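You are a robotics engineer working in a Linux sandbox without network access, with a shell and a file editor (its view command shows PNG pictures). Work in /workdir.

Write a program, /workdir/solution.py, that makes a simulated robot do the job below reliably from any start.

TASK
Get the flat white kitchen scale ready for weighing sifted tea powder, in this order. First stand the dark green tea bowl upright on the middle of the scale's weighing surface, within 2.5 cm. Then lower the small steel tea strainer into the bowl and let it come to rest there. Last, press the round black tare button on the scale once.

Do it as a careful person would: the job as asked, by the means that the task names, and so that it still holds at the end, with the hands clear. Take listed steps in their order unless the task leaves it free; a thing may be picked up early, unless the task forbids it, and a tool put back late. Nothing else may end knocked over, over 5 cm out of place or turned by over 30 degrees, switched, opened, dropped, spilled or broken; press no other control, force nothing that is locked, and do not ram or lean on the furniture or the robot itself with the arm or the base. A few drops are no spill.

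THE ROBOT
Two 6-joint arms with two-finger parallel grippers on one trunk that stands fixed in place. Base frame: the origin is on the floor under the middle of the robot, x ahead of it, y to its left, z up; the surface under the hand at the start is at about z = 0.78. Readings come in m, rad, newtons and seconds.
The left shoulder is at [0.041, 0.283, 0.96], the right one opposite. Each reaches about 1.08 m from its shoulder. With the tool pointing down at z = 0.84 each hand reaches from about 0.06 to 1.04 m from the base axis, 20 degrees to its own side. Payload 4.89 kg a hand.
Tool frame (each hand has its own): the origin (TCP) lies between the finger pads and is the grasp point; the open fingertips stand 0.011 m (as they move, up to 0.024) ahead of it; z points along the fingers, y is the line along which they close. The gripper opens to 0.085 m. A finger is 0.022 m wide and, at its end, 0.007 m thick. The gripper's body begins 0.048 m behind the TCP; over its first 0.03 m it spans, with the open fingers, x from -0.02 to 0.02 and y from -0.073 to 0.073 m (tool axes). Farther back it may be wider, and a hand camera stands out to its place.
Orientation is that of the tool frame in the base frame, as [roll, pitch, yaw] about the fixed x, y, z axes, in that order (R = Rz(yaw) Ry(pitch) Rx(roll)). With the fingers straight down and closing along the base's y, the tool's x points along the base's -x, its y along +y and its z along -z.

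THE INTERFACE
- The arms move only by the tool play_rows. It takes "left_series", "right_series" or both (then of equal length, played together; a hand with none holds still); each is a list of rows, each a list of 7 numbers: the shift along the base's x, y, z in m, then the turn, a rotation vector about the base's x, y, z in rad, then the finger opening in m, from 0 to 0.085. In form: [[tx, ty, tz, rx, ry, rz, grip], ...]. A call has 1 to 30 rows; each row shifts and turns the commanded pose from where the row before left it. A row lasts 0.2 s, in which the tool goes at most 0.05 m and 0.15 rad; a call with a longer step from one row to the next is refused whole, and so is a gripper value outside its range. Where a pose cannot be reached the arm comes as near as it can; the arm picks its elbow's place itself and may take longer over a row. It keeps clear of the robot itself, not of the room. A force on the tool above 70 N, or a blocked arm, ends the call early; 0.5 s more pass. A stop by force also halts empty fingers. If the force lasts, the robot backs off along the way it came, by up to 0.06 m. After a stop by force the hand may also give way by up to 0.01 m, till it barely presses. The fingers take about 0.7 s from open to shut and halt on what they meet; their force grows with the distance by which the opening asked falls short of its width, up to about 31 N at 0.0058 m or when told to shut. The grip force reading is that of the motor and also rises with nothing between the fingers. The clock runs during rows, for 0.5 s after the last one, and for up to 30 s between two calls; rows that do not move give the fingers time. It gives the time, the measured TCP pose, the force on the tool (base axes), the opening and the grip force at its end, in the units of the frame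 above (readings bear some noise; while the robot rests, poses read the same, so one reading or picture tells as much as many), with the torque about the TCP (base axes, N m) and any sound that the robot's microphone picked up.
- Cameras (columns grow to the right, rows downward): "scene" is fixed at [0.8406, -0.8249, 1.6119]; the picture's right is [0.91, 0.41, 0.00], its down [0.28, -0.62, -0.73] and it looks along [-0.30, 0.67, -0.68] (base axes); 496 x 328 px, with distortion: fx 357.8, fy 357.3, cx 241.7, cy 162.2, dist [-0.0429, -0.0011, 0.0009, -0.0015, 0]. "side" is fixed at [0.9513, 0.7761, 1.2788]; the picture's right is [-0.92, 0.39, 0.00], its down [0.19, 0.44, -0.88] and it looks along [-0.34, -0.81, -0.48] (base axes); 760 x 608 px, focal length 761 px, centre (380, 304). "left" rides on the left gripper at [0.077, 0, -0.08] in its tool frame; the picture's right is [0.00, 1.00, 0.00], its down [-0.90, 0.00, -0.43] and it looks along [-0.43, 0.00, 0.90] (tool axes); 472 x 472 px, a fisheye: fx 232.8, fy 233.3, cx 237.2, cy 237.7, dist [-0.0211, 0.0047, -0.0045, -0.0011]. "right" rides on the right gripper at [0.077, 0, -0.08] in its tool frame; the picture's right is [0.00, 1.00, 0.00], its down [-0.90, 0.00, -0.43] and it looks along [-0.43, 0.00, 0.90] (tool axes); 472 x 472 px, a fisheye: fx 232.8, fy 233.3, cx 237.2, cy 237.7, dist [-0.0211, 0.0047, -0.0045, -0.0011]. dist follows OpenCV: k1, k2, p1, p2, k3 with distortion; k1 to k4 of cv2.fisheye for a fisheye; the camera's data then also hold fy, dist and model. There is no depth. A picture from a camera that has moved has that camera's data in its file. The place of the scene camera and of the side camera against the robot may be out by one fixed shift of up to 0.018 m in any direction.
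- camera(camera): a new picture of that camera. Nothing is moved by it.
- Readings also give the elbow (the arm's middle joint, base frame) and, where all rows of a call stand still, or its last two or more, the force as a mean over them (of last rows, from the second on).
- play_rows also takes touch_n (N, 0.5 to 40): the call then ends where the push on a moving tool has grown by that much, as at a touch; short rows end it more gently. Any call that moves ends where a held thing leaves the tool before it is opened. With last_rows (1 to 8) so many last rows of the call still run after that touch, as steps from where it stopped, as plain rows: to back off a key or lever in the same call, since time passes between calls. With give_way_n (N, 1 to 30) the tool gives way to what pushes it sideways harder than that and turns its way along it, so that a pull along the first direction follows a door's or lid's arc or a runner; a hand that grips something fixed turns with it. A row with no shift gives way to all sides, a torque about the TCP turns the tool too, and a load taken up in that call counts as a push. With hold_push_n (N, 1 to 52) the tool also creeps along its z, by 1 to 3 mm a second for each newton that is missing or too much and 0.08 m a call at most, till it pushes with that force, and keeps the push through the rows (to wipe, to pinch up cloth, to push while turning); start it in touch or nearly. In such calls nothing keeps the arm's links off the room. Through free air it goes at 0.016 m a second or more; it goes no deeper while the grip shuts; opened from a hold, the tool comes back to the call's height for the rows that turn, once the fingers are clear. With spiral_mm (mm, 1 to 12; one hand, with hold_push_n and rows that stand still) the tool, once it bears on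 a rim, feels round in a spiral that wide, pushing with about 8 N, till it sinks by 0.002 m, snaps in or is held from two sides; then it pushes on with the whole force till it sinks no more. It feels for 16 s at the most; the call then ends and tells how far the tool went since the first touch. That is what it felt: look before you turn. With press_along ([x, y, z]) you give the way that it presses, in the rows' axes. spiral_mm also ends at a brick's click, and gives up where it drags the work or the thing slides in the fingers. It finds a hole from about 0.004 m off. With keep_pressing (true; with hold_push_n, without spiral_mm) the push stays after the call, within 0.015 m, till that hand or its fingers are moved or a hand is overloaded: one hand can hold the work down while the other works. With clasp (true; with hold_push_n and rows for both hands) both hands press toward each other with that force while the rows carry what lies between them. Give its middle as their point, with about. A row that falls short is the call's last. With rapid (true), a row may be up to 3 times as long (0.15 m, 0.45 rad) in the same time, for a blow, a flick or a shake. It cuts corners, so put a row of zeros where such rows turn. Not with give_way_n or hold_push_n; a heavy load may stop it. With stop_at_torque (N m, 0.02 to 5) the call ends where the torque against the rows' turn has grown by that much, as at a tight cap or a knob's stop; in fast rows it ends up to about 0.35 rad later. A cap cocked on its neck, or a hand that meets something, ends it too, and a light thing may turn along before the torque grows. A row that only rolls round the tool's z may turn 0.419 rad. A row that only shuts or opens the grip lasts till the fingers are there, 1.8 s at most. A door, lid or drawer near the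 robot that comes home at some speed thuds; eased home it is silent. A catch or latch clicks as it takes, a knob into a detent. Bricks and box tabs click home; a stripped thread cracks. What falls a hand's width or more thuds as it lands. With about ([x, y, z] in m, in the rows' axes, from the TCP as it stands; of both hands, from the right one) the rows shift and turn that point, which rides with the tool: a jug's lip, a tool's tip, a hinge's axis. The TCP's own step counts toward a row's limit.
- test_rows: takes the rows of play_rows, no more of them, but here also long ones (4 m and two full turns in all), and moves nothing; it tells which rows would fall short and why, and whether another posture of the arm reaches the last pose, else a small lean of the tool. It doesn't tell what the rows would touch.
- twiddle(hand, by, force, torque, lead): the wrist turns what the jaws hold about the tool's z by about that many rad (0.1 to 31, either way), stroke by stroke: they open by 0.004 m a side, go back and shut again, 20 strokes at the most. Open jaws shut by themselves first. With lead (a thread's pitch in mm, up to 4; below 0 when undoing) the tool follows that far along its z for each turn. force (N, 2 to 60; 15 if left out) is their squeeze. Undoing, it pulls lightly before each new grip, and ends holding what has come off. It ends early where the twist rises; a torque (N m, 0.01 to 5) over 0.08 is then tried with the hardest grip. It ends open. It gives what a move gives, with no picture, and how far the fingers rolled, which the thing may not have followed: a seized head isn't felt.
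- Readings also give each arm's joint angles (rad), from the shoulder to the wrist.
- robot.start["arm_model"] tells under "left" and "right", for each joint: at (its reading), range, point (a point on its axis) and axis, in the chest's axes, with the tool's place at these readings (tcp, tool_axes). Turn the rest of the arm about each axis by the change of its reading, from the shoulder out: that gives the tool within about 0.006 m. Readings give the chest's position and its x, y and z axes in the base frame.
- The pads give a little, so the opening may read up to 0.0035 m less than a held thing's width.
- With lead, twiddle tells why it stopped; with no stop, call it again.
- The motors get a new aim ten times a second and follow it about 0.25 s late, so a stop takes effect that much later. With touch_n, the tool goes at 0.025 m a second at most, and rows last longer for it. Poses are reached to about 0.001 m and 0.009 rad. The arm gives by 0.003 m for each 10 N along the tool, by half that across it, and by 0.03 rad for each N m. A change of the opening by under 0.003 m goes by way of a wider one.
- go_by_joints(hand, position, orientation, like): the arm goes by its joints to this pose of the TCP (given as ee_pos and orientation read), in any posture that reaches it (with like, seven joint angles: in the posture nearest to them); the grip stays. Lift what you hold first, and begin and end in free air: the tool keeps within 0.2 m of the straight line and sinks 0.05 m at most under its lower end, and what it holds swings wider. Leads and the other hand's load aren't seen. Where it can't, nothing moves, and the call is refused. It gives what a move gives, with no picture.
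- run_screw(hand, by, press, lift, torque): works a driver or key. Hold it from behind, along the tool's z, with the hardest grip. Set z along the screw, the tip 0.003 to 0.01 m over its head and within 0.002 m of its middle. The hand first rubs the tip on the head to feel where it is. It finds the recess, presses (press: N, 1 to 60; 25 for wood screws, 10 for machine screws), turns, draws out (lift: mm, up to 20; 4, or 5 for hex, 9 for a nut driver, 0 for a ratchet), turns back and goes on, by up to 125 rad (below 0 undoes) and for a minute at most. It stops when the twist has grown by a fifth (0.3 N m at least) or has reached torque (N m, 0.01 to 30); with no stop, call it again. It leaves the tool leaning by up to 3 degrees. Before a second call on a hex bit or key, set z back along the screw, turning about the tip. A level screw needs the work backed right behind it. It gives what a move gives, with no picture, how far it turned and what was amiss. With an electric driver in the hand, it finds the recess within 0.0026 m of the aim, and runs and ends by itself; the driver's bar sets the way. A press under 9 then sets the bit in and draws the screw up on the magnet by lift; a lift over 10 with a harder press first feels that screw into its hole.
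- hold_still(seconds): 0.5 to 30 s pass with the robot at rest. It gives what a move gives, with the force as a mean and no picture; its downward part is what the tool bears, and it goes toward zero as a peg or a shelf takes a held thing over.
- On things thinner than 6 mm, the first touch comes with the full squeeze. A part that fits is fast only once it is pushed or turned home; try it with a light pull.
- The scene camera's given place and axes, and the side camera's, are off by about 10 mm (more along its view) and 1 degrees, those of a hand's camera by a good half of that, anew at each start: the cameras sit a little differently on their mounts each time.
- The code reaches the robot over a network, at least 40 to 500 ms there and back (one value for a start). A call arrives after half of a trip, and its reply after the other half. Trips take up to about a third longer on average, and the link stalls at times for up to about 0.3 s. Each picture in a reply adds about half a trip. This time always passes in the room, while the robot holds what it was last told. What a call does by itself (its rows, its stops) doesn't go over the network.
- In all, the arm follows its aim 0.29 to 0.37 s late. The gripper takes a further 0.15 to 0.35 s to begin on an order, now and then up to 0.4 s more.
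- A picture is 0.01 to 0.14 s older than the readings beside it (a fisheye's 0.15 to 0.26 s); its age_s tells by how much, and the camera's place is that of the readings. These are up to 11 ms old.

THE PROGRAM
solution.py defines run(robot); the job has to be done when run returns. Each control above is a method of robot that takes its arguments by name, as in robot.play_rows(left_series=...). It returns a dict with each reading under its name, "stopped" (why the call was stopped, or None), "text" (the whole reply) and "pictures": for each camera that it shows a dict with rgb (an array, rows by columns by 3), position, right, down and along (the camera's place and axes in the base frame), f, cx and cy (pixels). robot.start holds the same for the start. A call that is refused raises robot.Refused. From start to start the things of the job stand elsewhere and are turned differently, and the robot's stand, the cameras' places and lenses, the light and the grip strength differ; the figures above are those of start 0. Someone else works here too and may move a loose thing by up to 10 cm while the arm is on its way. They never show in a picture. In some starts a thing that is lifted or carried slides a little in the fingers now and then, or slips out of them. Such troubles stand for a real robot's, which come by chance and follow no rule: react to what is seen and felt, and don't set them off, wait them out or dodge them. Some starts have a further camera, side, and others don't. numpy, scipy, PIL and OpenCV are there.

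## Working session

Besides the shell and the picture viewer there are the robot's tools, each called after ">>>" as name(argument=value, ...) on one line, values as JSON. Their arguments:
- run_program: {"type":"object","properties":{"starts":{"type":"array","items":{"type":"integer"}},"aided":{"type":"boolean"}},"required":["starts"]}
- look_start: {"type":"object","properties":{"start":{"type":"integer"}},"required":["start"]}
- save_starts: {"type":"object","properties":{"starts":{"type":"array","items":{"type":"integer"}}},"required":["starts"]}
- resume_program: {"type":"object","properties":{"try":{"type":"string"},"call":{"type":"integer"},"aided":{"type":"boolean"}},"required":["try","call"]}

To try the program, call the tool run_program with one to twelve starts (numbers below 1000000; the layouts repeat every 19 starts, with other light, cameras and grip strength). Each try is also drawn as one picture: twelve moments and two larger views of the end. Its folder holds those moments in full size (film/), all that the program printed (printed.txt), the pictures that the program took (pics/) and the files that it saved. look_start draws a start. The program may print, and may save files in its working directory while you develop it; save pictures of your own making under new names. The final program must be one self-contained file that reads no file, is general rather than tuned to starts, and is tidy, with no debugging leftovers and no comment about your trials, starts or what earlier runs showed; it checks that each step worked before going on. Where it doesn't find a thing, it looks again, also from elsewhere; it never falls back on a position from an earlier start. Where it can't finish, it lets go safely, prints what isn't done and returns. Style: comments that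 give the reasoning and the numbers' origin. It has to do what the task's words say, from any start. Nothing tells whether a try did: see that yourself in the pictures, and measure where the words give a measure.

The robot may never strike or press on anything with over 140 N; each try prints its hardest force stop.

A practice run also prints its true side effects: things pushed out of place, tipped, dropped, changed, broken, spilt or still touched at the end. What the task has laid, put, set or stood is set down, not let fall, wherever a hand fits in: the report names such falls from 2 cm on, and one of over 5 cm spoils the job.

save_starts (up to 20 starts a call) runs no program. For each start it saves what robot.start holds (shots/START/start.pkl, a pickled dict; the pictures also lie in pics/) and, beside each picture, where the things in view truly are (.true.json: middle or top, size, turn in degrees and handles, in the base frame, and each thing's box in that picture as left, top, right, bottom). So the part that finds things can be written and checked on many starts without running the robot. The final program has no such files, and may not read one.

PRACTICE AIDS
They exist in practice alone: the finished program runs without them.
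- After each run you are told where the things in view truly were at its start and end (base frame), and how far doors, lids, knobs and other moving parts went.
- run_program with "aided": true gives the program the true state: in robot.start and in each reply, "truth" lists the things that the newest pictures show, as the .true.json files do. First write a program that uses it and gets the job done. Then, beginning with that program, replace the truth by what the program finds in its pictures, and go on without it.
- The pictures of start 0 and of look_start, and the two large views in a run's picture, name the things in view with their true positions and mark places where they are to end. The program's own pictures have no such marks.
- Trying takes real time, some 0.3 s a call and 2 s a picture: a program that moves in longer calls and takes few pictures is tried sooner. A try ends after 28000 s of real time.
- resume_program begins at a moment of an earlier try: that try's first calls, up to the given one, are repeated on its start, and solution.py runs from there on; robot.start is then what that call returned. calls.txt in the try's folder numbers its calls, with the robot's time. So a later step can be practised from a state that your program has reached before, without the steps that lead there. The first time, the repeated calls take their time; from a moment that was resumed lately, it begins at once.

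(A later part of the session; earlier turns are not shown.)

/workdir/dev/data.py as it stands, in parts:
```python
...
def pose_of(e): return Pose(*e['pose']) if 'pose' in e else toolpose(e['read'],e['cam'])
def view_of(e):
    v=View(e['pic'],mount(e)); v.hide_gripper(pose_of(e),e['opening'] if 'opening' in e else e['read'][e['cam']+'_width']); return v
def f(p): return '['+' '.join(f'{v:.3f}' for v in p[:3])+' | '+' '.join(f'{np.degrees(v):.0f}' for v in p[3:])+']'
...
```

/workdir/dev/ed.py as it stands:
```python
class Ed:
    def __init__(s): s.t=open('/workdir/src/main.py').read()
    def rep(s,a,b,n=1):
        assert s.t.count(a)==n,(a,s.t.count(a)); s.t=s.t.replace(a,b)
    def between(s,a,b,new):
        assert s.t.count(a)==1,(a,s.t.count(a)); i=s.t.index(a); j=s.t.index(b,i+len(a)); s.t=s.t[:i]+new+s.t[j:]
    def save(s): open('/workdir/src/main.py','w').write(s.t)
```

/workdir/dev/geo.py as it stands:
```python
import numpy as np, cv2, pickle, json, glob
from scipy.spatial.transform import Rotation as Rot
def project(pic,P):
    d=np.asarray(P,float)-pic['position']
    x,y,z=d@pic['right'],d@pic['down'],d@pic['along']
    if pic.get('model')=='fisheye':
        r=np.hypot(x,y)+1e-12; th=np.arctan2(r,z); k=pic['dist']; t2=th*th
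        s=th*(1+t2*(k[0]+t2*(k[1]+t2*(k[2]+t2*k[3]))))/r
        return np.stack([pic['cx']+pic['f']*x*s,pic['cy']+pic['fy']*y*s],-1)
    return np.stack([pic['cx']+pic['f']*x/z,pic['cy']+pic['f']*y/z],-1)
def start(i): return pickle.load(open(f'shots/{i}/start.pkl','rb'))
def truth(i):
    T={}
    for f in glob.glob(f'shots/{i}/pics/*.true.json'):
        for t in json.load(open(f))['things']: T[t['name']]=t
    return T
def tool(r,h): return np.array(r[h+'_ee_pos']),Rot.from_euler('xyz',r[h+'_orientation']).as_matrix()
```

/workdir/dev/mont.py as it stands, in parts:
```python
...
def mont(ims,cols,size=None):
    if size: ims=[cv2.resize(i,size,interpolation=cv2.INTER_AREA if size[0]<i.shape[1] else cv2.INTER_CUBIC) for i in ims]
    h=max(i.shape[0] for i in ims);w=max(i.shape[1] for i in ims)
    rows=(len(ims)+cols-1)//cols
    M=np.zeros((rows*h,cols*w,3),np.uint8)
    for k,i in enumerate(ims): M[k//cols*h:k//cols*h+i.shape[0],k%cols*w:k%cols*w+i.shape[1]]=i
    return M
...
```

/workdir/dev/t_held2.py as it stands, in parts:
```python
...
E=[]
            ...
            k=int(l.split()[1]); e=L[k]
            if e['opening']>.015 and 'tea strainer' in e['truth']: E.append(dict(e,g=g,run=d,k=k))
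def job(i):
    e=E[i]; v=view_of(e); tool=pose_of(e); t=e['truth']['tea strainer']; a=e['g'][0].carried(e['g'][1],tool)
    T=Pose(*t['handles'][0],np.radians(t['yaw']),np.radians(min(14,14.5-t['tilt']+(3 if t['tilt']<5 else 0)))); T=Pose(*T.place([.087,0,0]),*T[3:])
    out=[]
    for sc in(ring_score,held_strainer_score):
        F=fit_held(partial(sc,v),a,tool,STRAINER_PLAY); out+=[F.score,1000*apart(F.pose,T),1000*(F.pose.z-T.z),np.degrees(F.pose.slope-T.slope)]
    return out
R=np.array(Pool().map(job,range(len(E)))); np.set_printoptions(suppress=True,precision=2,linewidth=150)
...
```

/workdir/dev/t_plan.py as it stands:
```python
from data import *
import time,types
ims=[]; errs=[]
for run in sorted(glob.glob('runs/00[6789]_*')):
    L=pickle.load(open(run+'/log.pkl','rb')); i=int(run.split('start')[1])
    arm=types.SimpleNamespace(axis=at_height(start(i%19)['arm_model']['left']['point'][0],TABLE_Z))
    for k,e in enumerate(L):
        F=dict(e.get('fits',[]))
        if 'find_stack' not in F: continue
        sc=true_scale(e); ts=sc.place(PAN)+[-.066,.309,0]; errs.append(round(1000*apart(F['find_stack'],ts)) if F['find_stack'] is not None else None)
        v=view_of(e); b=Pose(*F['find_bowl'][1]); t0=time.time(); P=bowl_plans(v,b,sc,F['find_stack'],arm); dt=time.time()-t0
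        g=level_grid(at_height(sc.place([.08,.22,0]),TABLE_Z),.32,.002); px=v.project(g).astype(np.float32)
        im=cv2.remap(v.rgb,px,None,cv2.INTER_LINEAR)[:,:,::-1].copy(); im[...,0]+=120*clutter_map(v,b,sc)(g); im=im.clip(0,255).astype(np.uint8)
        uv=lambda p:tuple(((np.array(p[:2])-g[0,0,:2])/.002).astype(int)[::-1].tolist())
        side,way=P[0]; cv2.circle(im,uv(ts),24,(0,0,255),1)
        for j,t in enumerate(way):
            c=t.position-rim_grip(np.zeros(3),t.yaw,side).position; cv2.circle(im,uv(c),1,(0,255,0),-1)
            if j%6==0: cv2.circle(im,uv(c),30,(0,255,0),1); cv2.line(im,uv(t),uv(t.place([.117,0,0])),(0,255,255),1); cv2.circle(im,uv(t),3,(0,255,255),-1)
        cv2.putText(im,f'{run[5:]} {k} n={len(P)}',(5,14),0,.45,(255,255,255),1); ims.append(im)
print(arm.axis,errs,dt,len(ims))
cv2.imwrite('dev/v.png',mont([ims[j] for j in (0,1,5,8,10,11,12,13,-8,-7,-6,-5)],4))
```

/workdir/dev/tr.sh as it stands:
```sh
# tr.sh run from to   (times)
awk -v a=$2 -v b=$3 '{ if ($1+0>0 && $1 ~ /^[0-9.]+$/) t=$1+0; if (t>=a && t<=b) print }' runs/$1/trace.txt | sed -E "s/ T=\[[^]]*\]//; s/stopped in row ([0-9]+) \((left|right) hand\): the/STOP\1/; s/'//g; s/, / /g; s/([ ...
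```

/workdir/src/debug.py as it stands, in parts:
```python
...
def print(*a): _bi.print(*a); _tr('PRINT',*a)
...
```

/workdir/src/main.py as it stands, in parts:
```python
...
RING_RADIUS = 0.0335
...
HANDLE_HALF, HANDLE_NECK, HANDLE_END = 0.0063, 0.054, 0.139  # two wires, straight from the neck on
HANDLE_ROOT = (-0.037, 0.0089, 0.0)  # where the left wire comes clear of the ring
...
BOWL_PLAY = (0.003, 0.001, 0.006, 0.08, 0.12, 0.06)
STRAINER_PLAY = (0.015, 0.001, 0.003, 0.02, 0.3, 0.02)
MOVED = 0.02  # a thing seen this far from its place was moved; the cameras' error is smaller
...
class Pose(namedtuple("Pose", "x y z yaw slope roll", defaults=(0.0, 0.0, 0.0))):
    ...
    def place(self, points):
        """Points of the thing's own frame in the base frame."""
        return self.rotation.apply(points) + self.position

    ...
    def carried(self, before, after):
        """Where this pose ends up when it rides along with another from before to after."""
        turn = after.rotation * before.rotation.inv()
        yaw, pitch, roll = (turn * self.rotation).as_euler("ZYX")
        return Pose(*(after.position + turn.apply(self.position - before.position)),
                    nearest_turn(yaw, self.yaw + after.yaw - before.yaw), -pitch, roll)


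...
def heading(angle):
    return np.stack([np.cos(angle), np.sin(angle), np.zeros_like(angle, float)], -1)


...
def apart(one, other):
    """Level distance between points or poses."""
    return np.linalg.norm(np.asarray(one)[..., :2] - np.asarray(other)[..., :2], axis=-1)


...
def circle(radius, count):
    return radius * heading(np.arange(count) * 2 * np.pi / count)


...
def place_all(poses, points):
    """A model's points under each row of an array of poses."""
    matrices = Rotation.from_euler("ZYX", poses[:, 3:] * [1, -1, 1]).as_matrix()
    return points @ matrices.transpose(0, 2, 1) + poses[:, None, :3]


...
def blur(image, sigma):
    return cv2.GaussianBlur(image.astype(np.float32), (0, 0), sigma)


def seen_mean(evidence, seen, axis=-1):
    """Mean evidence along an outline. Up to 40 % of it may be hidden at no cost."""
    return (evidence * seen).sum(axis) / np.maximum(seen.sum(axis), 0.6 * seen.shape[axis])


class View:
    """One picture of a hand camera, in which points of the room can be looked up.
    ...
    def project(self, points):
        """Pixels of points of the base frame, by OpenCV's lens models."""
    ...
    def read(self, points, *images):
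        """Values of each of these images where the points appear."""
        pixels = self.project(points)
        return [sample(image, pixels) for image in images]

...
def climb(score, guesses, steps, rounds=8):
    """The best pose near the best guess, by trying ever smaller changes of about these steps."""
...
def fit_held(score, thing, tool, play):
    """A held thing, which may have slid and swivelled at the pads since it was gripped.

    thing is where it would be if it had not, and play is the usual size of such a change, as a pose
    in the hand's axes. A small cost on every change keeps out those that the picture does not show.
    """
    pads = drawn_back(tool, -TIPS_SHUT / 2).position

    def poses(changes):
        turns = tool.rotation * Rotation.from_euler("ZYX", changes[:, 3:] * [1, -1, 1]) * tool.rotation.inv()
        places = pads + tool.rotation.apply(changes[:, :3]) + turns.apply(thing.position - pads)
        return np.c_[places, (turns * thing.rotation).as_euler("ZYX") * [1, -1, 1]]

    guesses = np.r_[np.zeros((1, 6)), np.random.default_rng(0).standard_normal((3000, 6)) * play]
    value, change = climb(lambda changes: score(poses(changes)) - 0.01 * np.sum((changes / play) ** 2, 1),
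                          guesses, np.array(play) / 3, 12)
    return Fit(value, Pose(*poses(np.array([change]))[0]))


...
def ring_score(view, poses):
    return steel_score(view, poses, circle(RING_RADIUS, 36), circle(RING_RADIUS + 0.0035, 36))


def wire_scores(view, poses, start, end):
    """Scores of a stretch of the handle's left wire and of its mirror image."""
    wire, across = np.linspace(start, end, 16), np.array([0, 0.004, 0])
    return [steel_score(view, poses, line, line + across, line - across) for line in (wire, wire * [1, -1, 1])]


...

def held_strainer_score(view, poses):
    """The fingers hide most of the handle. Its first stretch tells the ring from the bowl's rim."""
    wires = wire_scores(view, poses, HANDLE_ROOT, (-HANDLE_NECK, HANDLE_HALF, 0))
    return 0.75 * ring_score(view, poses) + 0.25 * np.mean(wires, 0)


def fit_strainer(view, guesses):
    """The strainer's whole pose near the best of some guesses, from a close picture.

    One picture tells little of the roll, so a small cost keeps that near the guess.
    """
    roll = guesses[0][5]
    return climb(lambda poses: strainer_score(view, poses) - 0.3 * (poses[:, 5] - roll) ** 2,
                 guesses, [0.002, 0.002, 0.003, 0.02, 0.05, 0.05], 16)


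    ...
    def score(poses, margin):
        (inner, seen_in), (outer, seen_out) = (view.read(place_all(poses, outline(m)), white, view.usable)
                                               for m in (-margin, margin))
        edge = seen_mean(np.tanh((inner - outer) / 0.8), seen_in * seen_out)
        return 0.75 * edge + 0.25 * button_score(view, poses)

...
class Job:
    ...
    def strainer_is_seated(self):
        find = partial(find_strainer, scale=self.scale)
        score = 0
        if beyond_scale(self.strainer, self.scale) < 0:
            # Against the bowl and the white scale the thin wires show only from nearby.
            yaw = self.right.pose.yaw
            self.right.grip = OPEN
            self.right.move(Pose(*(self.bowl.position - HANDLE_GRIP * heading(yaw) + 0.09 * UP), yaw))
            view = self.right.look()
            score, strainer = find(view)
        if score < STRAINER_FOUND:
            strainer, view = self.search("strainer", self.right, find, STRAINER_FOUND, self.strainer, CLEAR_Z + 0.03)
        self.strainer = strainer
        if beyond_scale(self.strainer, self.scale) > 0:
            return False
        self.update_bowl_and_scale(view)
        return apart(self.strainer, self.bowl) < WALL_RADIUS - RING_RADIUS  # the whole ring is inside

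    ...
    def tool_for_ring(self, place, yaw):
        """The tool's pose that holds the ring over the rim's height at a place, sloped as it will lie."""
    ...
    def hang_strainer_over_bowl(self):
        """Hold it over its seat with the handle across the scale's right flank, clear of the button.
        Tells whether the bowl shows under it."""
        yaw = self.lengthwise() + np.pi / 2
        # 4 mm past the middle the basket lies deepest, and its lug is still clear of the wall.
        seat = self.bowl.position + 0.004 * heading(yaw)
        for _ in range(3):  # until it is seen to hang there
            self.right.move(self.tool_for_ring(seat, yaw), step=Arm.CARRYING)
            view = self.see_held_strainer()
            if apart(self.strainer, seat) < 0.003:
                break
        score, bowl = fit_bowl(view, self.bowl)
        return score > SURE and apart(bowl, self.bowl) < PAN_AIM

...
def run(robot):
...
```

```bash
cd /workdir && for s in 106 110; do grep -n "" runs/016_start$s/trace.txt | tail -42 | head -30 | cut -d: -f2- | sed -E "s/ T=\[[^]]*\]//; s/stopped in row.*/STOP/; s/<[a-z_]+ / /; s/ +/ /g" | grep -v "look\|upward" | cut -c1-110; echo; done; python3 - <<'E'
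import pickle,cv2,numpy as np
rows=[]
for s in(106,110):
    L=pickle.load(open(f'runs/016_start{s}/log.pkl','rb')); rows.append(np.hstack([L[k]['pic']['rgb'][:,:,::-1] for k in(-4,-2)]))
cv2.imwrite('dev/v.png',np.vstack(rows))
E
```

```text
 fit_held 0.99 [0.343 -0.358 0.851 | -2 15 -1]
 77.9 r take_strainer_to_corner [0.424 -0.222 0.845 | 45 -11 -4] w=0.0179 F=[0.1, -0.3, -0.1] 
 find_bowl 0.72 [0.701 -0.027 0.855 | 0 0 0]
 fit_held 0.97 [0.478 -0.168 0.851 | 46 14 -1]
 81.6 r take_strainer_beside_bowl [0.589 -0.189 0.931 | 45 -34 -3] w=0.0179 F=[0.2, -0.2, 0.8] 
 fit_held 0.94 [0.641 -0.140 0.905 | 44 -12 -1]
 84.5 r hang_strainer_over_bowl [0.701 -0.099 0.936 | 91 -34 -2] w=0.0179 F=[0.4, -0.4, -0.3] 
 fit_held 0.97 [0.700 -0.026 0.911 | 92 -9 1]
 fit_bowl 0.65 [0.701 -0.037 0.855 | 0 0 0]
 91.5 r lower_until_borne [0.701 -0.098 0.873 | 91 -34 -2] w=0.0179 F=[-0.2, 0.0, 0.4] STOP
 93.8 r lower_until_borne [0.701 -0.098 0.872 | 91 -34 -2] w=0.0179 F=[-0.1, 0.1, -0.7] 
 96.1 r lower_until_borne [0.702 -0.098 0.871 | 91 -34 -2] w=0.0179 F=[0.6, 0.2, -0.4] 
 98.4 r lower_until_borne [0.701 -0.098 0.870 | 91 -34 -2] w=0.0179 F=[0.3, 0.1, 0.5] 
 101.5 r set_grip [0.701 -0.098 0.871 | 92 -34 -2] w=0.0484 F=[0.04, 0.04, 0.23] 
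 103.2 r release [0.701 -0.097 0.931 | 92 -34 -2] w=0.0484 F=[0.1, 0.5, 0.2] 
 105.2 r strainer_is_seated [0.704 -0.112 0.945 | 92 -0 -0] w=0.0852 F=[0.5, -1.0, 0.3] 
 find_strainer 0.87 [0.699 -0.029 0.855 | 92 0 0]
 fit_scale 0.77 [0.683 -0.033 0.798 | 0 0 0]
 find_bowl 0.89 [0.704 -0.035 0.855 | 0 0 0]
 112.5 r travel [0.596 -0.090 0.900 | 180 -0 0] w=0.0852 F=[-0.1, 0.1, -0.3] 

 fit_strainer 0.71 [0.746 -0.037 0.856 | 93 -11 -0]
 119.4 r grip_strainer [0.750 -0.117 0.868 | 92 0 0] w=0.0405 F=[-0.2, -0.2, 0.2] 
 121.4 r set_grip [0.750 -0.117 0.869 | 92 0 0] w=0.0175 F=[-0.03, 0.14, 0.3] 
 123.2 r carry_strainer [0.750 -0.117 0.904 | 92 0 0] w=0.0175 F=[-0.2, 0.9, -1.1] 
 fit_held 0.98 [0.746 -0.041 0.910 | 93 14 -1]
 124.7 r take_strainer_to_bowl [0.750 -0.117 0.902 | 92 0 0] w=0.0175 F=[0.2, 0.3, -0.8] 
 126.8 r hang_strainer_over_bowl [0.747 -0.097 0.943 | 91 -33 1] w=0.0175 F=[0.5, -0.1, -0.3] 
 fit_held 0.98 [0.746 -0.051 0.885 | 91 -40 1]
 128.8 r hang_strainer_over_bowl [0.747 -0.093 0.946 | 90 -12 0] w=0.0175 F=[-0.1, -0.8, -1.5] 
 fit_held 0.99 [0.745 -0.016 0.918 | 91 -10 0]
 130.6 r hang_strainer_over_bowl [0.747 -0.099 0.948 | 90 -21 0] w=0.0175 F=[0.7, -0.8, 0.1] 
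 fit_held 0.98 [0.746 -0.041 0.900 | 90 -29 -0]
 fit_bowl 0.80 [0.747 -0.035 0.855 | 0 0 0]
 136.9 r lower_until_borne [0.746 -0.099 0.896 | 90 -21 0] w=0.0175 F=[-0.4, -0.9, -0.2] STOP
 139.2 r lower_until_borne [0.747 -0.099 0.896 | 90 -21 1] w=0.0175 F=[-0.8, -0.7, 3.7] 
 142.7 r set_grip [0.747 -0.099 0.896 | 90 -21 1] w=0.0482 F=[-0.11, 0.17, -0.18] 
 144.5 r release [0.747 -0.100 0.954 | 90 -21 0] w=0.0482 F=[-1.0, -0.4, 0.4] 
 146.1 r strainer_is_seated [0.747 -0.113 0.946 | 90 -0 0] w=0.0852 F=[-0.4, 0.1, 1.2] 
 find_strainer 0.71 [0.747 -0.043 0.855 | 90 0 0]
 fit_scale 0.84 [0.729 -0.031 0.798 | 0 0 0]
 find_bowl 0.90 [0.746 -0.033 0.855 | 0 0 0]
 153.5 r travel [0.643 -0.086 0.899 | 180 0 0] w=0.0852 F=[-0.1, -0.6, -0.1] 
```

View /workdir/dev/v.png

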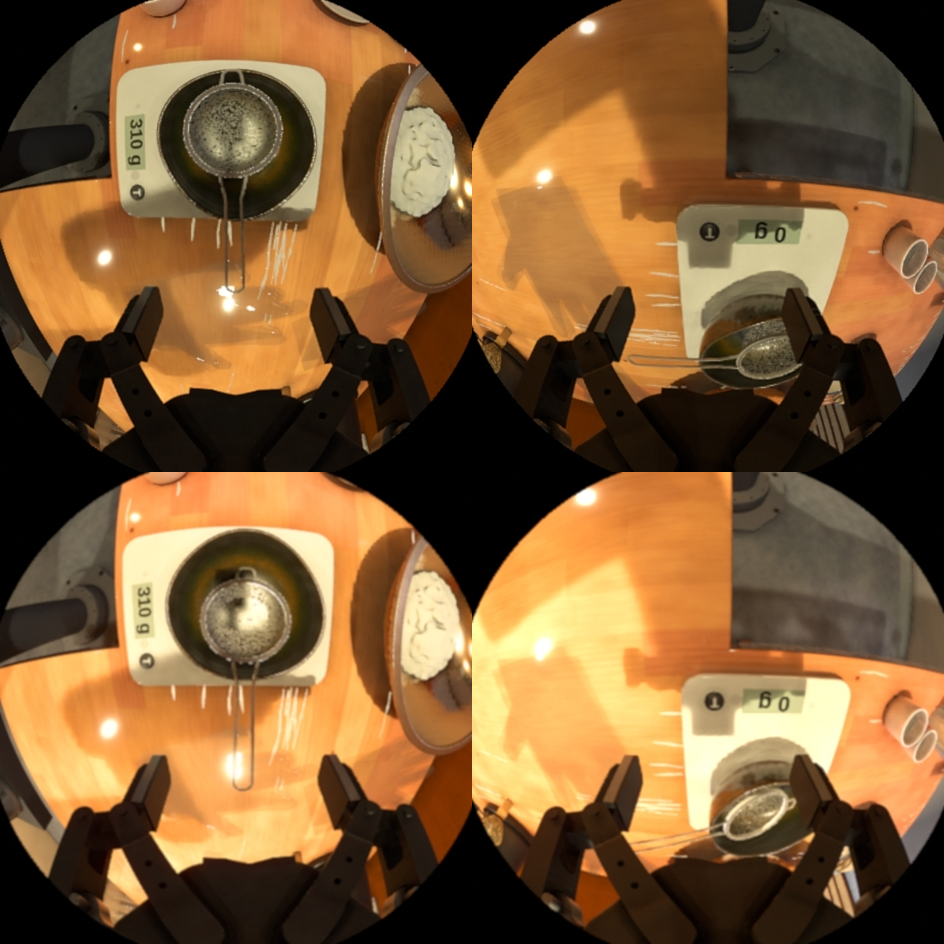

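```bash
cd /workdir && grep -n "look \|_strainer 0\|_strainer 1\|PRINT\|fit_held" runs/016_start110/trace.txt | tail -27 | head -20 | cut -d: -f2- | tr -s ' ' | paste -sd' ' | fold -w 200; python3 - <<'E'
import sys; sys.path.insert(0,'dev')
from data import *
L=pickle.load(open('runs/016_start110/log.pkl','rb')); ims=[]
for e in L[-8:-4]:
    v=view_of(e); im=e['pic']['rgb'][:,:,::-1].copy()
    for n,r in e['fits']:
        if n=='fit_held':
            for p in v.project(Pose(*r[1]).place(circle(RING_RADIUS,24))): cv2.circle(im,tuple(int(round(x)) for x in p),2,(0,255,0),-1)
    ims.append(im[:330,80:400])
cv2.imwrite('dev/v.png',np.hstack(ims))
E
```

```text
 fit_held 0.71 [0.754 -0.029 0.944 | 86 3 1]  look 24 right 0.96  fit_held 0.74 [0.744 -0.011 0.914 | 91 -9 1]  look 25 right 0.96  fit_held 0.74 [0.746 -0.013 0.905 | 90 -15 -0] PRINT Trying the stra
iner again: it slipped out of the fingers.  look 26 right 0.96  find_strainer 0.61 [0.748 -0.042 0.855 | 92 0 0]  look 27 right 0.96  find_strainer 0.55 [0.746 -0.038 0.855 | 92 0 0]  fit_strainer 0.5
6 [0.746 -0.038 0.855 | 92 0 -0]  look 28 right 0.96  fit_strainer 0.71 [0.746 -0.037 0.856 | 93 -11 -0]  look 29 right 0.96  fit_held 0.98 [0.746 -0.041 0.910 | 93 14 -1]  look 30 right 0.96  fit_hel
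d 0.98 [0.746 -0.051 0.885 | 91 -40 1]  look 31 right 0.96  fit_held 0.99 [0.745 -0.016 0.918 | 91 -10 0]  look 32 right 0.96
```

View /workdir/dev/v.png

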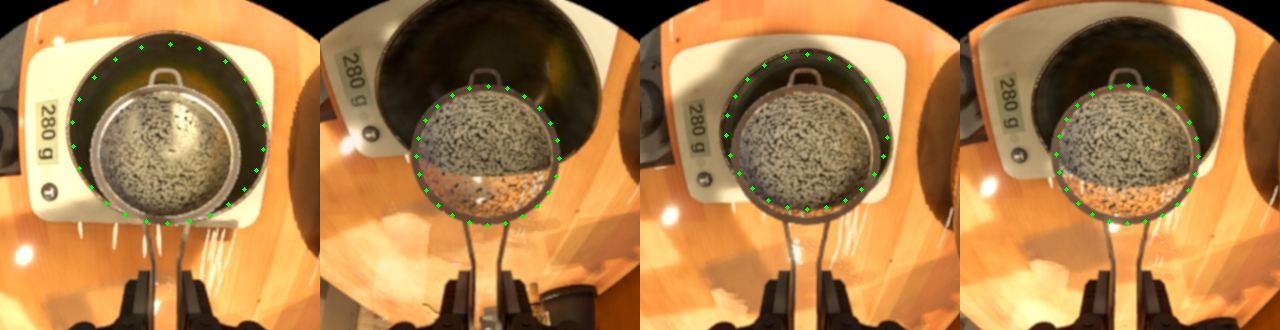

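```bash
cd /workdir && awk '/look 20 /,/look 26 /' runs/016_start110/trace.txt | sed -E "s/ T=\[[^]]*\]//; s/stopped in row.*/STOP/; s/<[a-z_]+ / /; s/ +/ /g" | grep -v "look" | cut -c1-110; python3 - <<'E'
import sys; sys.path.insert(0,'dev')
from data import *
L=pickle.load(open('runs/016_start110/log.pkl','rb')); ims=[]
for e in L[22:26]:
    v=view_of(e); im=e['pic']['rgb'][:,:,::-1].copy()
    for n,r in e['fits']:
        if n=='fit_held':
            for p in v.project(Pose(*r[1]).place(circle(RING_RADIUS,24))): cv2.circle(im,tuple(int(round(x)) for x in p),2,(0,255,0),-1)
    ims.append(im[:330,80:400])
cv2.imwrite('dev/v.png',np.hstack(ims))
E
```

```text
 find_bowl 0.68 [0.747 -0.030 0.855 | 0 0 0]
 fit_held 0.96 [0.525 -0.165 0.816 | 46 -13 -1]
 90.1 r take_strainer_beside_bowl [0.635 -0.188 0.949 | 44 -5 1] w=0.0179 F=[0.3, 0.0, -0.2] 
 fit_held 0.86 [0.682 -0.136 0.898 | 47 -27 -0]
 93.2 r hang_strainer_over_bowl [0.748 -0.102 0.950 | 87 3 2] w=0.0179 F=[-0.5, 0.0, 0.0] 
 fit_held 0.71 [0.754 -0.029 0.944 | 86 3 1]
 95.3 r hang_strainer_over_bowl [0.747 -0.092 0.941 | 91 -20 2] w=0.0179 F=[-1.0, 0.6, -0.3] 
 fit_held 0.74 [0.744 -0.011 0.914 | 91 -9 1]
 97.1 r hang_strainer_over_bowl [0.749 -0.101 0.949 | 89 -30 0] w=0.0179 F=[-1.1, 1.0, 0.5] 
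 fit_held 0.74 [0.746 -0.013 0.905 | 90 -15 -0]
 fit_bowl 0.86 [0.748 -0.034 0.855 | 0 0 0]
 98.7 r upward_force [0.749 -0.101 0.949 | 89 -30 0] w=0.0179 F=[0.05, 0.43, 0.06] 
 102.4 r lower_until_borne [0.749 -0.101 0.910 | 89 -30 0] w=0.0002 F=[-0.4, 0.1, -0.8] STOP
PRINT Trying the strainer again: it slipped out of the fingers.
 104.4 r strainer_is_seated [0.746 -0.110 0.947 | 89 -0 -0] w=0.0849 F=[-0.3, -0.5, -0.3] 
```

View /workdir/dev/v.png

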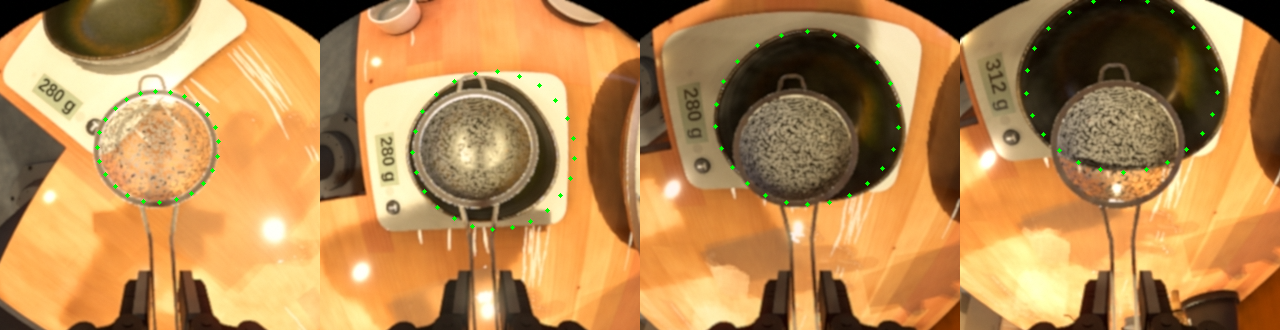

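```bash
cd /workdir && python3 - <<'E'
import sys; sys.path.insert(0,'dev')
from ed import Ed
e=Ed()
e.between('''def held_strainer_score(view, poses):''','''def fit_strainer(''','''def held_strainer_score(view, poses):
    """The ring and the handle's first stretch; the fingers hide the rest.

    Below it, the bowl's rim looks much like the ring, but it is filled with dark glaze, not pale mesh.
    """
    wires = wire_scores(view, poses, HANDLE_ROOT, (-HANDLE_NECK, HANDLE_HALF, 0))
    mesh, = view.read(place_all(poses, circle(0.85 * RING_RADIUS, 24)), blur(view.light, 3))
    return 0.75 * ring_score(view, poses) + 0.25 * np.mean(wires, 0) - (mesh < View.DARK).mean(1)


''')
e.rep('''    guesses = np.r_[np.zeros((1, 6)), np.random.default_rng(0).standard_normal((3000, 6)) * play]
    value, change = climb(lambda changes: score(poses(changes)) - 0.01 * np.sum((changes / play) ** 2, 1),
                          guesses, np.array(play) / 3, 12)
''','''    def merit(changes):
        return score(poses(changes)) - 0.01 * np.sum((changes / play) ** 2, 1)

    guesses = np.r_[np.zeros((1, 6)), np.random.default_rng(0).uniform(-2.5, 2.5, (8000, 6)) * play]
    best = guesses[np.argsort(-merit(guesses))[:4]]
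    value, change = max(climb(merit, [guess], np.array(play) / 2, 16) for guess in best)
''')
e.rep('STRAINER_PLAY = (0.015, 0.001, 0.003, 0.02, 0.3, 0.02)','STRAINER_PLAY = (0.015, 0.002, 0.003, 0.03, 0.3, 0.02)')
e.rep('''        # 4 mm past the middle the basket lies deepest, and its lug is still clear of the wall.
        seat = self.bowl.position + 0.004 * heading(yaw)
''','')
e.rep('self.tool_for_ring(seat, yaw)','self.tool_for_ring(self.bowl, yaw)')
e.rep('apart(self.strainer, seat)','apart(self.strainer, self.bowl)')
e.rep('''Hold it over its seat with the handle across the scale's right flank, clear of the button.
        Tells whether the bowl shows under it.''','''Hold the ring over the bowl's middle, with the handle across the scale's right flank and so
        clear of the button. Tells whether the bowl shows under it.''')
e.save()
t=open('dev/t_held2.py').read()
t=t.replace("if e['opening']>.015 and 'tea strainer' in e['truth']:","if e['opening']>.015:")
i=t.index('def job(i)')
t=t[:i]+'''import time
def job(i):
    e=E[i]; v=view_of(e); tool=pose_of(e); t=e['truth'].get('tea strainer'); a=e['g'][0].carried(e['g'][1],tool)
    t0=time.time(); F=fit_held(partial(held_strainer_score,v),a,tool,STRAINER_PLAY); dt=time.time()-t0
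    if t: T=Pose(*t['handles'][0],np.radians(t['yaw']),np.radians(min(14,14.5-t['tilt']+(3 if t['tilt']<5 else 0)))); T=Pose(*T.place([.087,0,0]),*T[3:])
    else: T=Pose(*dict(e['fits'])['fit_held'][1])
    return [F.score,1000*apart(F.pose,T),1000*(F.pose.z-T.z),np.degrees(F.pose.slope-T.slope),dt,*F.pose]
A=np.array(Pool().map(job,range(len(E)))); R=A[:,:5]; np.set_printoptions(suppress=True,precision=2,linewidth=150)
k=np.array([bool(e['truth']) for e in E]); print(k.sum(),len(k),'\\nmean',R[k].mean(0),'\\nstd',R[k].std(0),'\\nmin',R[k].min(0),'\\nmax',R[k].max(0))
ims=[]
for e,r,a in zip(E,R,A):
    if r[1]>6 or abs(r[3])>7 or r[0]<.72:
        print(e['run'][5:],e['k'],r); v=view_of(e); im=e['pic']['rgb'][:,:,::-1].copy()
        for p in v.project(Pose(*a[5:]).place(circle(RING_RADIUS,24))): cv2.circle(im,tuple(int(round(x)) for x in p),2,(0,255,0),-1)
        ims.append(cv2.resize(im[:280,100:380],(200,200),interpolation=cv2.INTER_AREA))
cv2.imwrite('dev/v.png',mont(ims[:18],6))
'''
open('dev/t_held2.py','w').write(t)
E
python3 dev/t_held2.py 'runs/00[78]*' 'runs/01*'
```

```text
149 203 
mean [ 0.96  2.23  0.32 -0.67  0.59] 
std [0.07 1.34 2.7  2.58 0.02] 
min [  0.72   0.09 -11.85 -14.15   0.55] 
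max [ 1.    8.22 12.71  9.31  0.66]
007_start4 21 [  0.84   7.74 -11.85 -14.15   0.6 ]
008_start15 18 [ 0.85  6.35 -7.73 -6.53  0.59]
010_start13 39 [ 0.75  8.22 12.71  5.69  0.57]
014_start7 24 [0.93 4.06 3.64 7.83 0.6 ]
014_start7 25 [0.97 4.58 1.76 9.14 0.58]
014_start7 26 [0.96 3.62 1.12 9.31 0.58]
015_start6 28 [ 0.83  4.49 -1.03 -7.49  0.65]
016_start108 14 [ 0.85  0.75 -8.55 -7.48  0.61]
016_start110 23 [  0.74  11.36 -26.43 -13.78   0.63]
016_start110 24 [  0.84  23.1  -42.99 -33.9    0.62]
016_start110 25 [  0.9   37.27 -22.49 -26.75   0.6 ]
016_start110 29 [  0.94   6.19 -26.35 -18.78   0.56]
016_start110 31 [ 0.95 11.98 -8.21 -7.54  0.61]
```

View /workdir/dev/v.png

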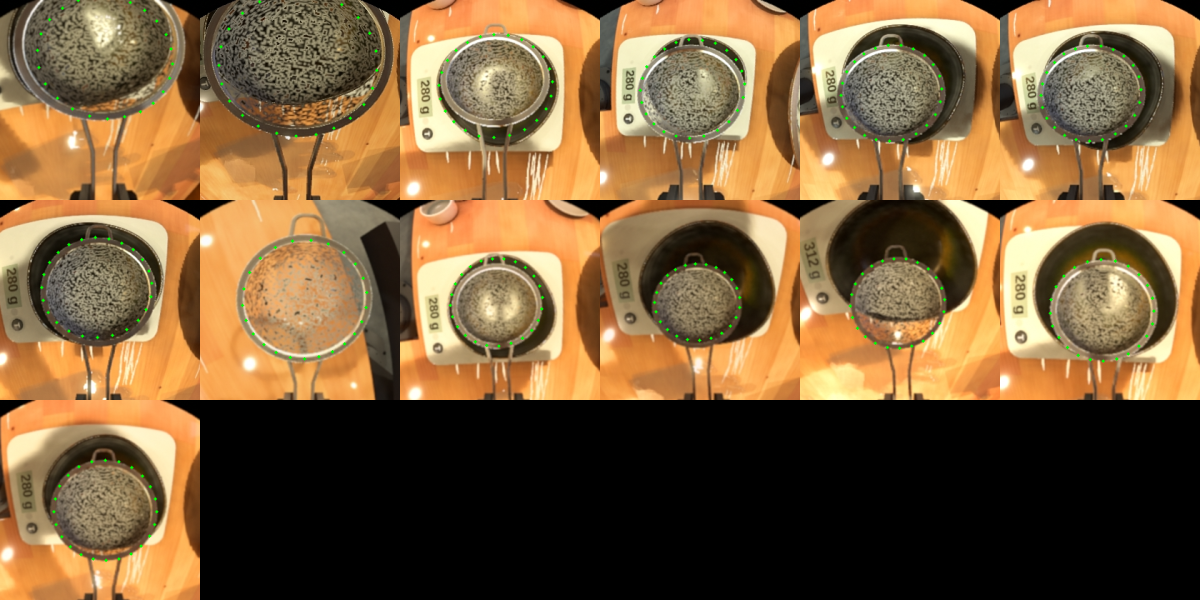

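```bash
cd /workdir && cat > /tmp/sw.py <<'E'
import re,sys
src=open('dev/t_held2.py').read()
for R,sig,hi,w,gain in((.85,3,4.1,.3,1),(.9,3,4.1,.3,1),(.9,2,4.0,.3,2),(.88,3,4.2,.4,1.5)):
    t=src.replace('import time\n',f'''import time
def held_strainer_score(view, poses):
    wires = wire_scores(view, poses, HANDLE_ROOT, (-HANDLE_NECK, HANDLE_HALF, 0))
    mesh, = view.read(place_all(poses, circle({R} * RING_RADIUS, 24)), blur(view.light, {sig}))
    return 0.75 * ring_score(view, poses) + 0.25 * np.mean(wires, 0) - {gain}*np.clip(({hi}-mesh)/{w},0,1).mean(1)
''')
    open('dev/_t.py','w').write(t); import subprocess
    o=subprocess.run(['python3','dev/_t.py','runs/00[78]*','runs/01*'],capture_output=True,text=True); print(R,sig,hi,w,gain); print('\n'.join(l for l in o.stdout.split('\n') if l[:3] in('std','min','max') or '110 2' in l),o.stderr[-300:])
E
python3 /tmp/sw.py
```

```text
0.85 3 4.1 0.3 1
std [0.07 1.37 2.79 2.66 0.02] 
min [  0.72   0.09 -11.42 -10.82   0.54] 
max [ 1.    9.44 12.71 11.06  0.66]
016_start110 23 [  0.74  11.36 -26.43 -13.78   0.58]
016_start110 24 [  0.87  23.72 -39.43 -31.34   0.57]
016_start110 25 [  0.91  37.16 -25.97 -29.59   0.59]
016_start110 29 [  0.94   6.19 -26.35 -18.78   0.62] 
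0.9 3 4.1 0.3 1
std [0.07 1.36 2.87 2.61 0.02] 
min [  0.7    0.09 -12.68 -11.02   0.54] 
max [ 1.    9.51 13.1  11.06  0.68]
016_start110 23 [  0.74  11.36 -26.43 -13.78   0.56]
016_start110 24 [  0.86  23.71 -38.47 -31.09   0.55]
016_start110 25 [  0.9   37.27 -22.49 -26.75   0.54]
016_start110 29 [  0.94   6.19 -26.35 -18.78   0.57] 
0.9 2 4.0 0.3 2
std [0.09 2.24 5.67 4.06 0.02] 
min [  0.59   0.09 -37.56 -21.37   0.5 ] 
max [ 1.   16.33 12.07 11.06  0.64]
016_start110 23 [  0.74  11.36 -26.43 -13.78   0.59]
016_start110 24 [  0.86  24.72 -39.58 -29.83   0.57]
016_start110 25 [  0.9   37.27 -22.49 -26.75   0.56]
016_start110 29 [  0.94   6.19 -26.35 -18.78   0.59] 
0.88 3 4.2 0.4 1.5
std [0.08 1.9  4.62 3.33 0.02] 
min [  0.66   0.09 -37.56 -21.37   0.57] 
max [ 1.   16.33 12.65 11.46  0.67]
016_start110 23 [  0.74  11.36 -26.43 -13.78   0.62]
016_start110 24 [  0.85  25.08 -36.46 -30.01   0.57]
016_start110 25 [  0.9   37.27 -22.49 -26.75   0.57]
016_start110 29 [  0.94   6.19 -26.35 -18.78   0.58] 
```

```bash
cd /workdir && cat > /tmp/sw.py <<'E'
import re,sys
src=open('dev/t_held2.py').read()
for ri,ro,c,wt,dk in((.85,1.1,.03,.4,0),(.85,1.1,.03,.4,1),(.85,1.0,.03,.4,.5),(.88,1.05,.06,.6,.5)):
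    t=src.replace('import time\n',f'''import time
def held_strainer_score(view, poses):
    if not hasattr(view,'grain'):
        g=view.light; disc=cv2.getStructuringElement(cv2.MORPH_ELLIPSE,(7,7))
        view.grain=np.sqrt(np.maximum(cv2.cornerMinEigenVal(g,7),0))
    wires = wire_scores(view, poses, HANDLE_ROOT, (-HANDLE_NECK, HANDLE_HALF, 0))
    gi,mesh,si = view.read(place_all(poses, circle({ri} * RING_RADIUS, 24)), view.grain, blur(view.light, 3),view.usable)
    go,so = view.read(place_all(poses, circle({ro} * RING_RADIUS, 24)), view.grain,view.usable)
    tex=seen_mean((gi-go)/(gi+go+{c}/10),si*so)
    return 0.75 * ring_score(view, poses) + 0.25 * np.mean(wires, 0) + {wt}*tex - {dk}*np.clip((4.1-mesh)/.3,0,1).mean(1)
''')
    open('dev/_t.py','w').write(t); import subprocess
    o=subprocess.run(['python3','dev/_t.py','runs/00[78]*','runs/01*'],capture_output=True,text=True); print(ri,ro,c,wt,dk); print('\n'.join(l for l in o.stdout.split('\n') if l[:3] in('std','min','max') or '110 2' in l),o.stderr[-300:])
E
python3 /tmp/sw.py
```

```text
0.85 1.1 0.03 0.4 0
std [0.08 1.46 2.36 2.37 0.02] 
min [ 0.94  0.25 -4.2  -5.28  0.58] 
max [ 1.3   9.3  17.63 12.63  0.74]
016_start110 24 [  0.92  25.48 -37.98 -29.89   0.62]
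016_start110 25 [  1.02  36.19 -20.91 -25.99   0.62] 
0.85 1.1 0.03 0.4 1
std [0.1  1.4  2.59 2.68 0.02] 
min [  0.79   0.25 -12.09 -12.5    0.61] 
max [ 1.3   8.7  15.57 11.06  0.7 ]
016_start110 24 [  0.94  24.23 -35.45 -28.8    0.64]
016_start110 25 [  1.02  36.19 -20.91 -25.99   0.64]
016_start110 29 [  1.06   5.94 -26.13 -20.07   0.64] 
0.85 1.0 0.03 0.4 0.5
std [0.08 1.05 2.1  2.5  0.03] 
min [ 0.87  0.21 -4.87 -5.05  0.61] 
max [ 1.26  8.38 11.92 10.94  0.72]
016_start110 24 [  0.95  24.78 -41.07 -32.83   0.63]
016_start110 25 [  0.99  37.79 -22.25 -26.27   0.64]
016_start110 29 [  0.98   5.08 -29.07 -23.61   0.67] 
0.88 1.05 0.06 0.6 0.5
std [0.09 1.32 3.84 3.12 0.02] 
min [ 0.87  0.15 -8.38 -9.25  0.57] 
max [ 1.36  8.15 15.52  9.93  0.68]
016_start110 24 [  0.92  23.52 -43.22 -32.95   0.63]
016_start110 25 [  1.04  38.61 -22.88 -26.6    0.61]
016_start110 29 [  0.98   6.12 -26.15 -17.89   0.59] 
```

```bash
cd /workdir && python3 - <<'E'
import sys; sys.argv=['x','runs/016_start110','runs/010_start13']; sys.path.insert(0,'dev')
t=open('dev/t_held2.py').read(); exec(t[:t.index('import time')])
def get(run,k): return next(e for e in E if run in e['run'] and e['k']==k)
for run,k,ref in(('110',23,25),('110',24,25),('110',29,30),('t13',39,40)):
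    e,r=get(run,k),get(run,ref); v=view_of(e); tool=pose_of(e); a=e['g'][0].carried(e['g'][1],tool)
    Fr=fit_held(partial(held_strainer_score,view_of(r)),r['g'][0].carried(r['g'][1],pose_of(r)),pose_of(r),STRAINER_PLAY).pose.carried(pose_of(r),tool)
    T=climb(partial(held_strainer_score,v),[Fr],[.0007,.0007,.001,.01,.02,.02]); F=fit_held(partial(held_strainer_score,v),a,tool,STRAINER_PLAY)
    for n,p in(('as gripped',a),('true',T.pose),('fit',F.pose)):
        P_=np.array([p]); print(run,k,n,f(p.carried(tool,Pose(0,0,0))),held_strainer_score(v,P_).round(2),ring_score(v,P_).round(2),np.round(wire_scores(v,P_,HANDLE_ROOT,(-HANDLE_NECK,HANDLE_HALF,0)),2).ravel())
E
```

```text
110 23 as gripped [0.077 -0.000 0.005 | 0 14 -1] [0.05] [0.09] [ 1.   -0.48]
110 23 true [0.075 0.007 -0.036 | 5 -9 -3] [0.87] [0.97] [0.49 0.69]
110 23 fit [0.077 0.007 -0.036 | 5 -13 -3] [0.86] [0.96] [0.42 0.72]
110 24 as gripped [0.077 -0.000 0.005 | 0 14 -1] [-0.38] [0.39] [ 0.24 -0.97]
110 24 true [0.075 0.007 -0.038 | 4 -15 -4] [0.63] [0.79] [0.98 1.  ]
110 24 fit [0.079 0.006 -0.047 | 3 -23 0] [0.96] [0.95] [1. 1.]
110 29 as gripped [0.079 0.001 -0.014 | 0 -0 -0] [0.1] [0.23] [0.79 0.68]
110 29 true [0.071 0.001 -0.022 | -2 -6 1] [0.96] [0.94] [1.   0.99]
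110 29 fit [0.071 0.003 -0.021 | 1 -5 -0] [0.96] [0.94] [1. 1.]
t13 39 as gripped [0.091 0.001 -0.036 | 0 -15 -3] [0.23] [0.42] [-0.91  0.27]
t13 39 true [0.085 0.002 -0.039 | -1 -18 -4] [0.69] [0.87] [0.03 0.25]
t13 39 fit [0.080 0.000 -0.033 | 0 -13 -4] [0.77] [0.98] [-0.04  0.29]
```

```bash
cd /workdir && cat > /tmp/sw.py <<'E'
import re,sys
src=open('dev/t_held2.py').read()
for wt,dk,play in((0,1,(.015,.001,.003,.05,.3,.03)),(.4,1,(.015,.001,.003,.05,.3,.03)),(.4,.5,(.015,.001,.003,.05,.3,.03)),(.7,0,(.015,.001,.003,.05,.3,.03))):
    t=src.replace('import time\n',f'''import time
STRAINER_PLAY={play}
def held_strainer_score(view, poses):
    if not hasattr(view,'grain'):
        view.grain=np.sqrt(np.maximum(cv2.cornerMinEigenVal(view.light,7),0))
    wires = wire_scores(view, poses, HANDLE_ROOT, (-HANDLE_NECK, HANDLE_HALF, 0))
    gi,mesh,si = view.read(place_all(poses, circle(.85 * RING_RADIUS, 24)), view.grain, blur(view.light, 3),view.usable)
    go,so = view.read(place_all(poses, circle(RING_RADIUS, 24)), view.grain,view.usable)
    tex=seen_mean((gi-go)/(gi+go+.003),si*so)
    return 0.75 * ring_score(view, poses) + 0.25 * np.mean(wires, 0) + {wt}*tex - {dk}*np.clip((4.1-mesh)/.3,0,1).mean(1)
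''')
    open('dev/_t.py','w').write(t); import subprocess
    o=subprocess.run(['python3','dev/_t.py','runs/00[78]*','runs/01*'],capture_output=True,text=True); print(wt,dk,play); print('\n'.join(l for l in o.stdout.split('\n') if l[:3] in('std','min','max') or '110 2' in l or '110 3' in l),o.stderr[-300:])
E
python3 /tmp/sw.py
```

```text
0 1 (0.015, 0.001, 0.003, 0.05, 0.3, 0.03)
std [0.07 1.46 3.2  2.68 0.03] 
min [  0.68   0.23 -22.1  -15.03   0.54] 
max [ 1.    9.52 12.89  8.82  0.68]
016_start110 23 [  0.76  11.92 -26.93 -16.01   0.62]
016_start110 24 [  0.9   24.39 -38.09 -30.55   0.6 ]
016_start110 25 [  0.93  36.98 -24.01 -28.51   0.61]
016_start110 29 [  0.92   7.22 -24.5  -14.85   0.61]
016_start110 31 [ 0.97 12.72 -9.21 -9.13  0.59] 
0.4 1 (0.015, 0.001, 0.003, 0.05, 0.3, 0.03)
std [0.09 1.23 2.36 2.71 0.03] 
min [  0.86   0.19 -12.18 -13.33   0.57] 
max [ 1.26  8.7  12.2  10.35  0.71]
016_start110 24 [  0.97  24.93 -39.67 -31.45   0.56]
016_start110 25 [  1.01  38.52 -23.76 -27.9    0.59]
016_start110 29 [  0.99   5.31 -29.37 -23.39   0.59]
016_start110 31 [  1.1   12.79 -11.54 -12.14   0.57] 
0.4 0.5 (0.015, 0.001, 0.003, 0.05, 0.3, 0.03)
std [0.08 1.1  2.11 2.46 0.02] 
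min [ 0.86  0.19 -5.02 -5.94  0.55] 
max [ 1.25  8.7  12.2  10.35  0.63]
016_start110 24 [  0.97  24.93 -39.67 -31.45   0.59]
016_start110 25 [  1.01  38.52 -23.76 -27.9    0.6 ]
016_start110 29 [  0.99   5.31 -29.37 -23.39   0.59]
016_start110 31 [  1.1   12.79 -11.54 -12.14   0.6 ] 
0.7 0 (0.015, 0.001, 0.003, 0.05, 0.3, 0.03)
std [0.12 1.08 2.15 2.4  0.03] 
min [ 0.96  0.11 -5.   -6.47  0.57] 
max [ 1.49  9.24 12.42  8.97  0.72]
016_start110 24 [  1.02  24.79 -40.97 -33.3    0.66]
016_start110 25 [  1.1   38.44 -22.97 -26.92   0.67]
016_start110 29 [  1.06   5.18 -30.5  -25.48   0.67]
016_start110 31 [  1.2   13.29 -11.31  -9.15   0.7 ] 
```

```bash
cd /workdir && python3 - <<'E'
import sys; sys.path.insert(0,'dev')
from ed import Ed
e=Ed()
e.rep('np.random.default_rng(0).uniform(-2.5, 2.5, (8000, 6)) * play]','np.random.default_rng(0).normal(0, 1.2, (8000, 6)) * play]')
e.rep('''    guesses = np.r_[np.zeros((1, 6)), np.random.default_rng(0).normal(0, 1.2, (8000, 6)) * play]
    best = guesses[np.argsort(-merit(guesses))[:4]]
    value, change = max(climb(merit, [guess], np.array(play) / 2, 16) for guess in best)
''','''    guesses = np.random.default_rng(0).standard_normal((8000, 6)) * play
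    likeliest = [np.zeros(6), *guesses[np.argsort(-merit(guesses))[:5]]]
    value, change = max(climb(merit, [guess], np.array(play) / 2, 16) for guess in likeliest)
''')
e.rep('STRAINER_PLAY = (0.015, 0.002, 0.003, 0.03, 0.3, 0.02)','STRAINER_PLAY = (0.015, 0.001, 0.003, 0.04, 0.3, 0.03)')
e.save()
t=open('dev/t_held2.py').read()
t=t.replace("def job(i):","def job(i,prev):").replace("    t0=time.time()","    if prev and TRACK: a=prev[0].carried(prev[1],tool)\n    t0=time.time()")
t=t.replace("A=np.array(Pool().map(job,range(len(E))))","""import itertools
def seq(I):
    prev=None; out=[]
    for i in I: out.append(job(i,prev)); prev=(Pose(*out[-1][5:]),pose_of(E[i]))
    return out
A=np.array(sum(Pool().map(seq,[list(g) for _,g in itertools.groupby(range(len(E)),lambda i:(E[i]['run'],E[i]['g']))]),[]))""").replace('import time\n','TRACK=True\nimport time\n')
open('dev/t_held2.py','w').write(t)
s=open('/tmp/sw.py').read()
import re
s=re.sub(r'for wt,dk,play in.*\n','for wt,dk,play in((0,1,True),(.4,.5,True),(.5,0,True),(.4,.5,False)):\n',s).replace('STRAINER_PLAY={play}','TRACK={play}')
open('/tmp/sw.py','w').write(s)
E
python3 /tmp/sw.py
```

```text
0 1 True
std [0.06 1.36 2.87 2.74 0.06] 
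min [  0.75   0.43 -11.94 -13.2    0.67] 
max [ 1.    9.42 12.96  9.24  0.94]
016_start110 23 [  0.81  11.38 -27.38 -14.65   0.77]
016_start110 24 [  0.98  24.83 -39.42 -29.78   0.72]
016_start110 25 [  0.98  37.8  -25.3  -28.38   0.75]
016_start110 29 [  0.95   6.17 -26.51 -19.12   0.71]
016_start110 31 [ 0.98 12.85 -9.02 -8.18  0.75] 
0.4 0.5 True
std [0.08 1.07 2.04 2.33 0.05] 
min [ 0.87  0.17 -4.84 -5.64  0.68] 
max [ 1.27  8.74 11.9   9.19  0.92]
016_start110 23 [  0.8    5.69 -18.86  -8.8    0.83]
016_start110 24 [  1.03  24.78 -41.39 -32.73   0.83]
016_start110 25 [  1.06  37.63 -22.43 -28.1    0.83]
016_start110 29 [  1.     5.52 -29.64 -21.97   0.86]
016_start110 31 [  1.11  13.29 -10.11  -9.61   0.84] 
0.5 0 True
std [0.09 1.1  1.86 2.3  0.06] 
min [ 0.9   0.17 -5.05 -4.26  0.67] 
max [ 1.36  8.9  11.58  9.19  0.9 ]
016_start110 23 [  0.82  11.58 -25.94 -12.93   0.81]
016_start110 24 [  1.08  25.26 -41.77 -31.56   0.81]
016_start110 25 [  1.11  38.86 -23.31 -25.78   0.77]
016_start110 29 [  1.03   5.52 -29.64 -21.97   0.81]
016_start110 31 [  1.14  13.3  -10.17 -10.36   0.85] 
0.4 0.5 False
std [0.08 1.08 2.08 2.3  0.03] 
min [ 0.87  0.27 -5.05 -6.52  0.7 ] 
max [ 1.27  9.3  12.51  9.19  0.85]
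016_start110 24 [ 0.58  8.79 33.64 25.62  0.71]
016_start110 25 [  1.    37.88 -23.13 -28.98   0.73]
016_start110 29 [  1.     5.52 -29.64 -21.97   0.74]
016_start110 31 [  1.1   13.73 -11.96  -8.89   0.78] 
```

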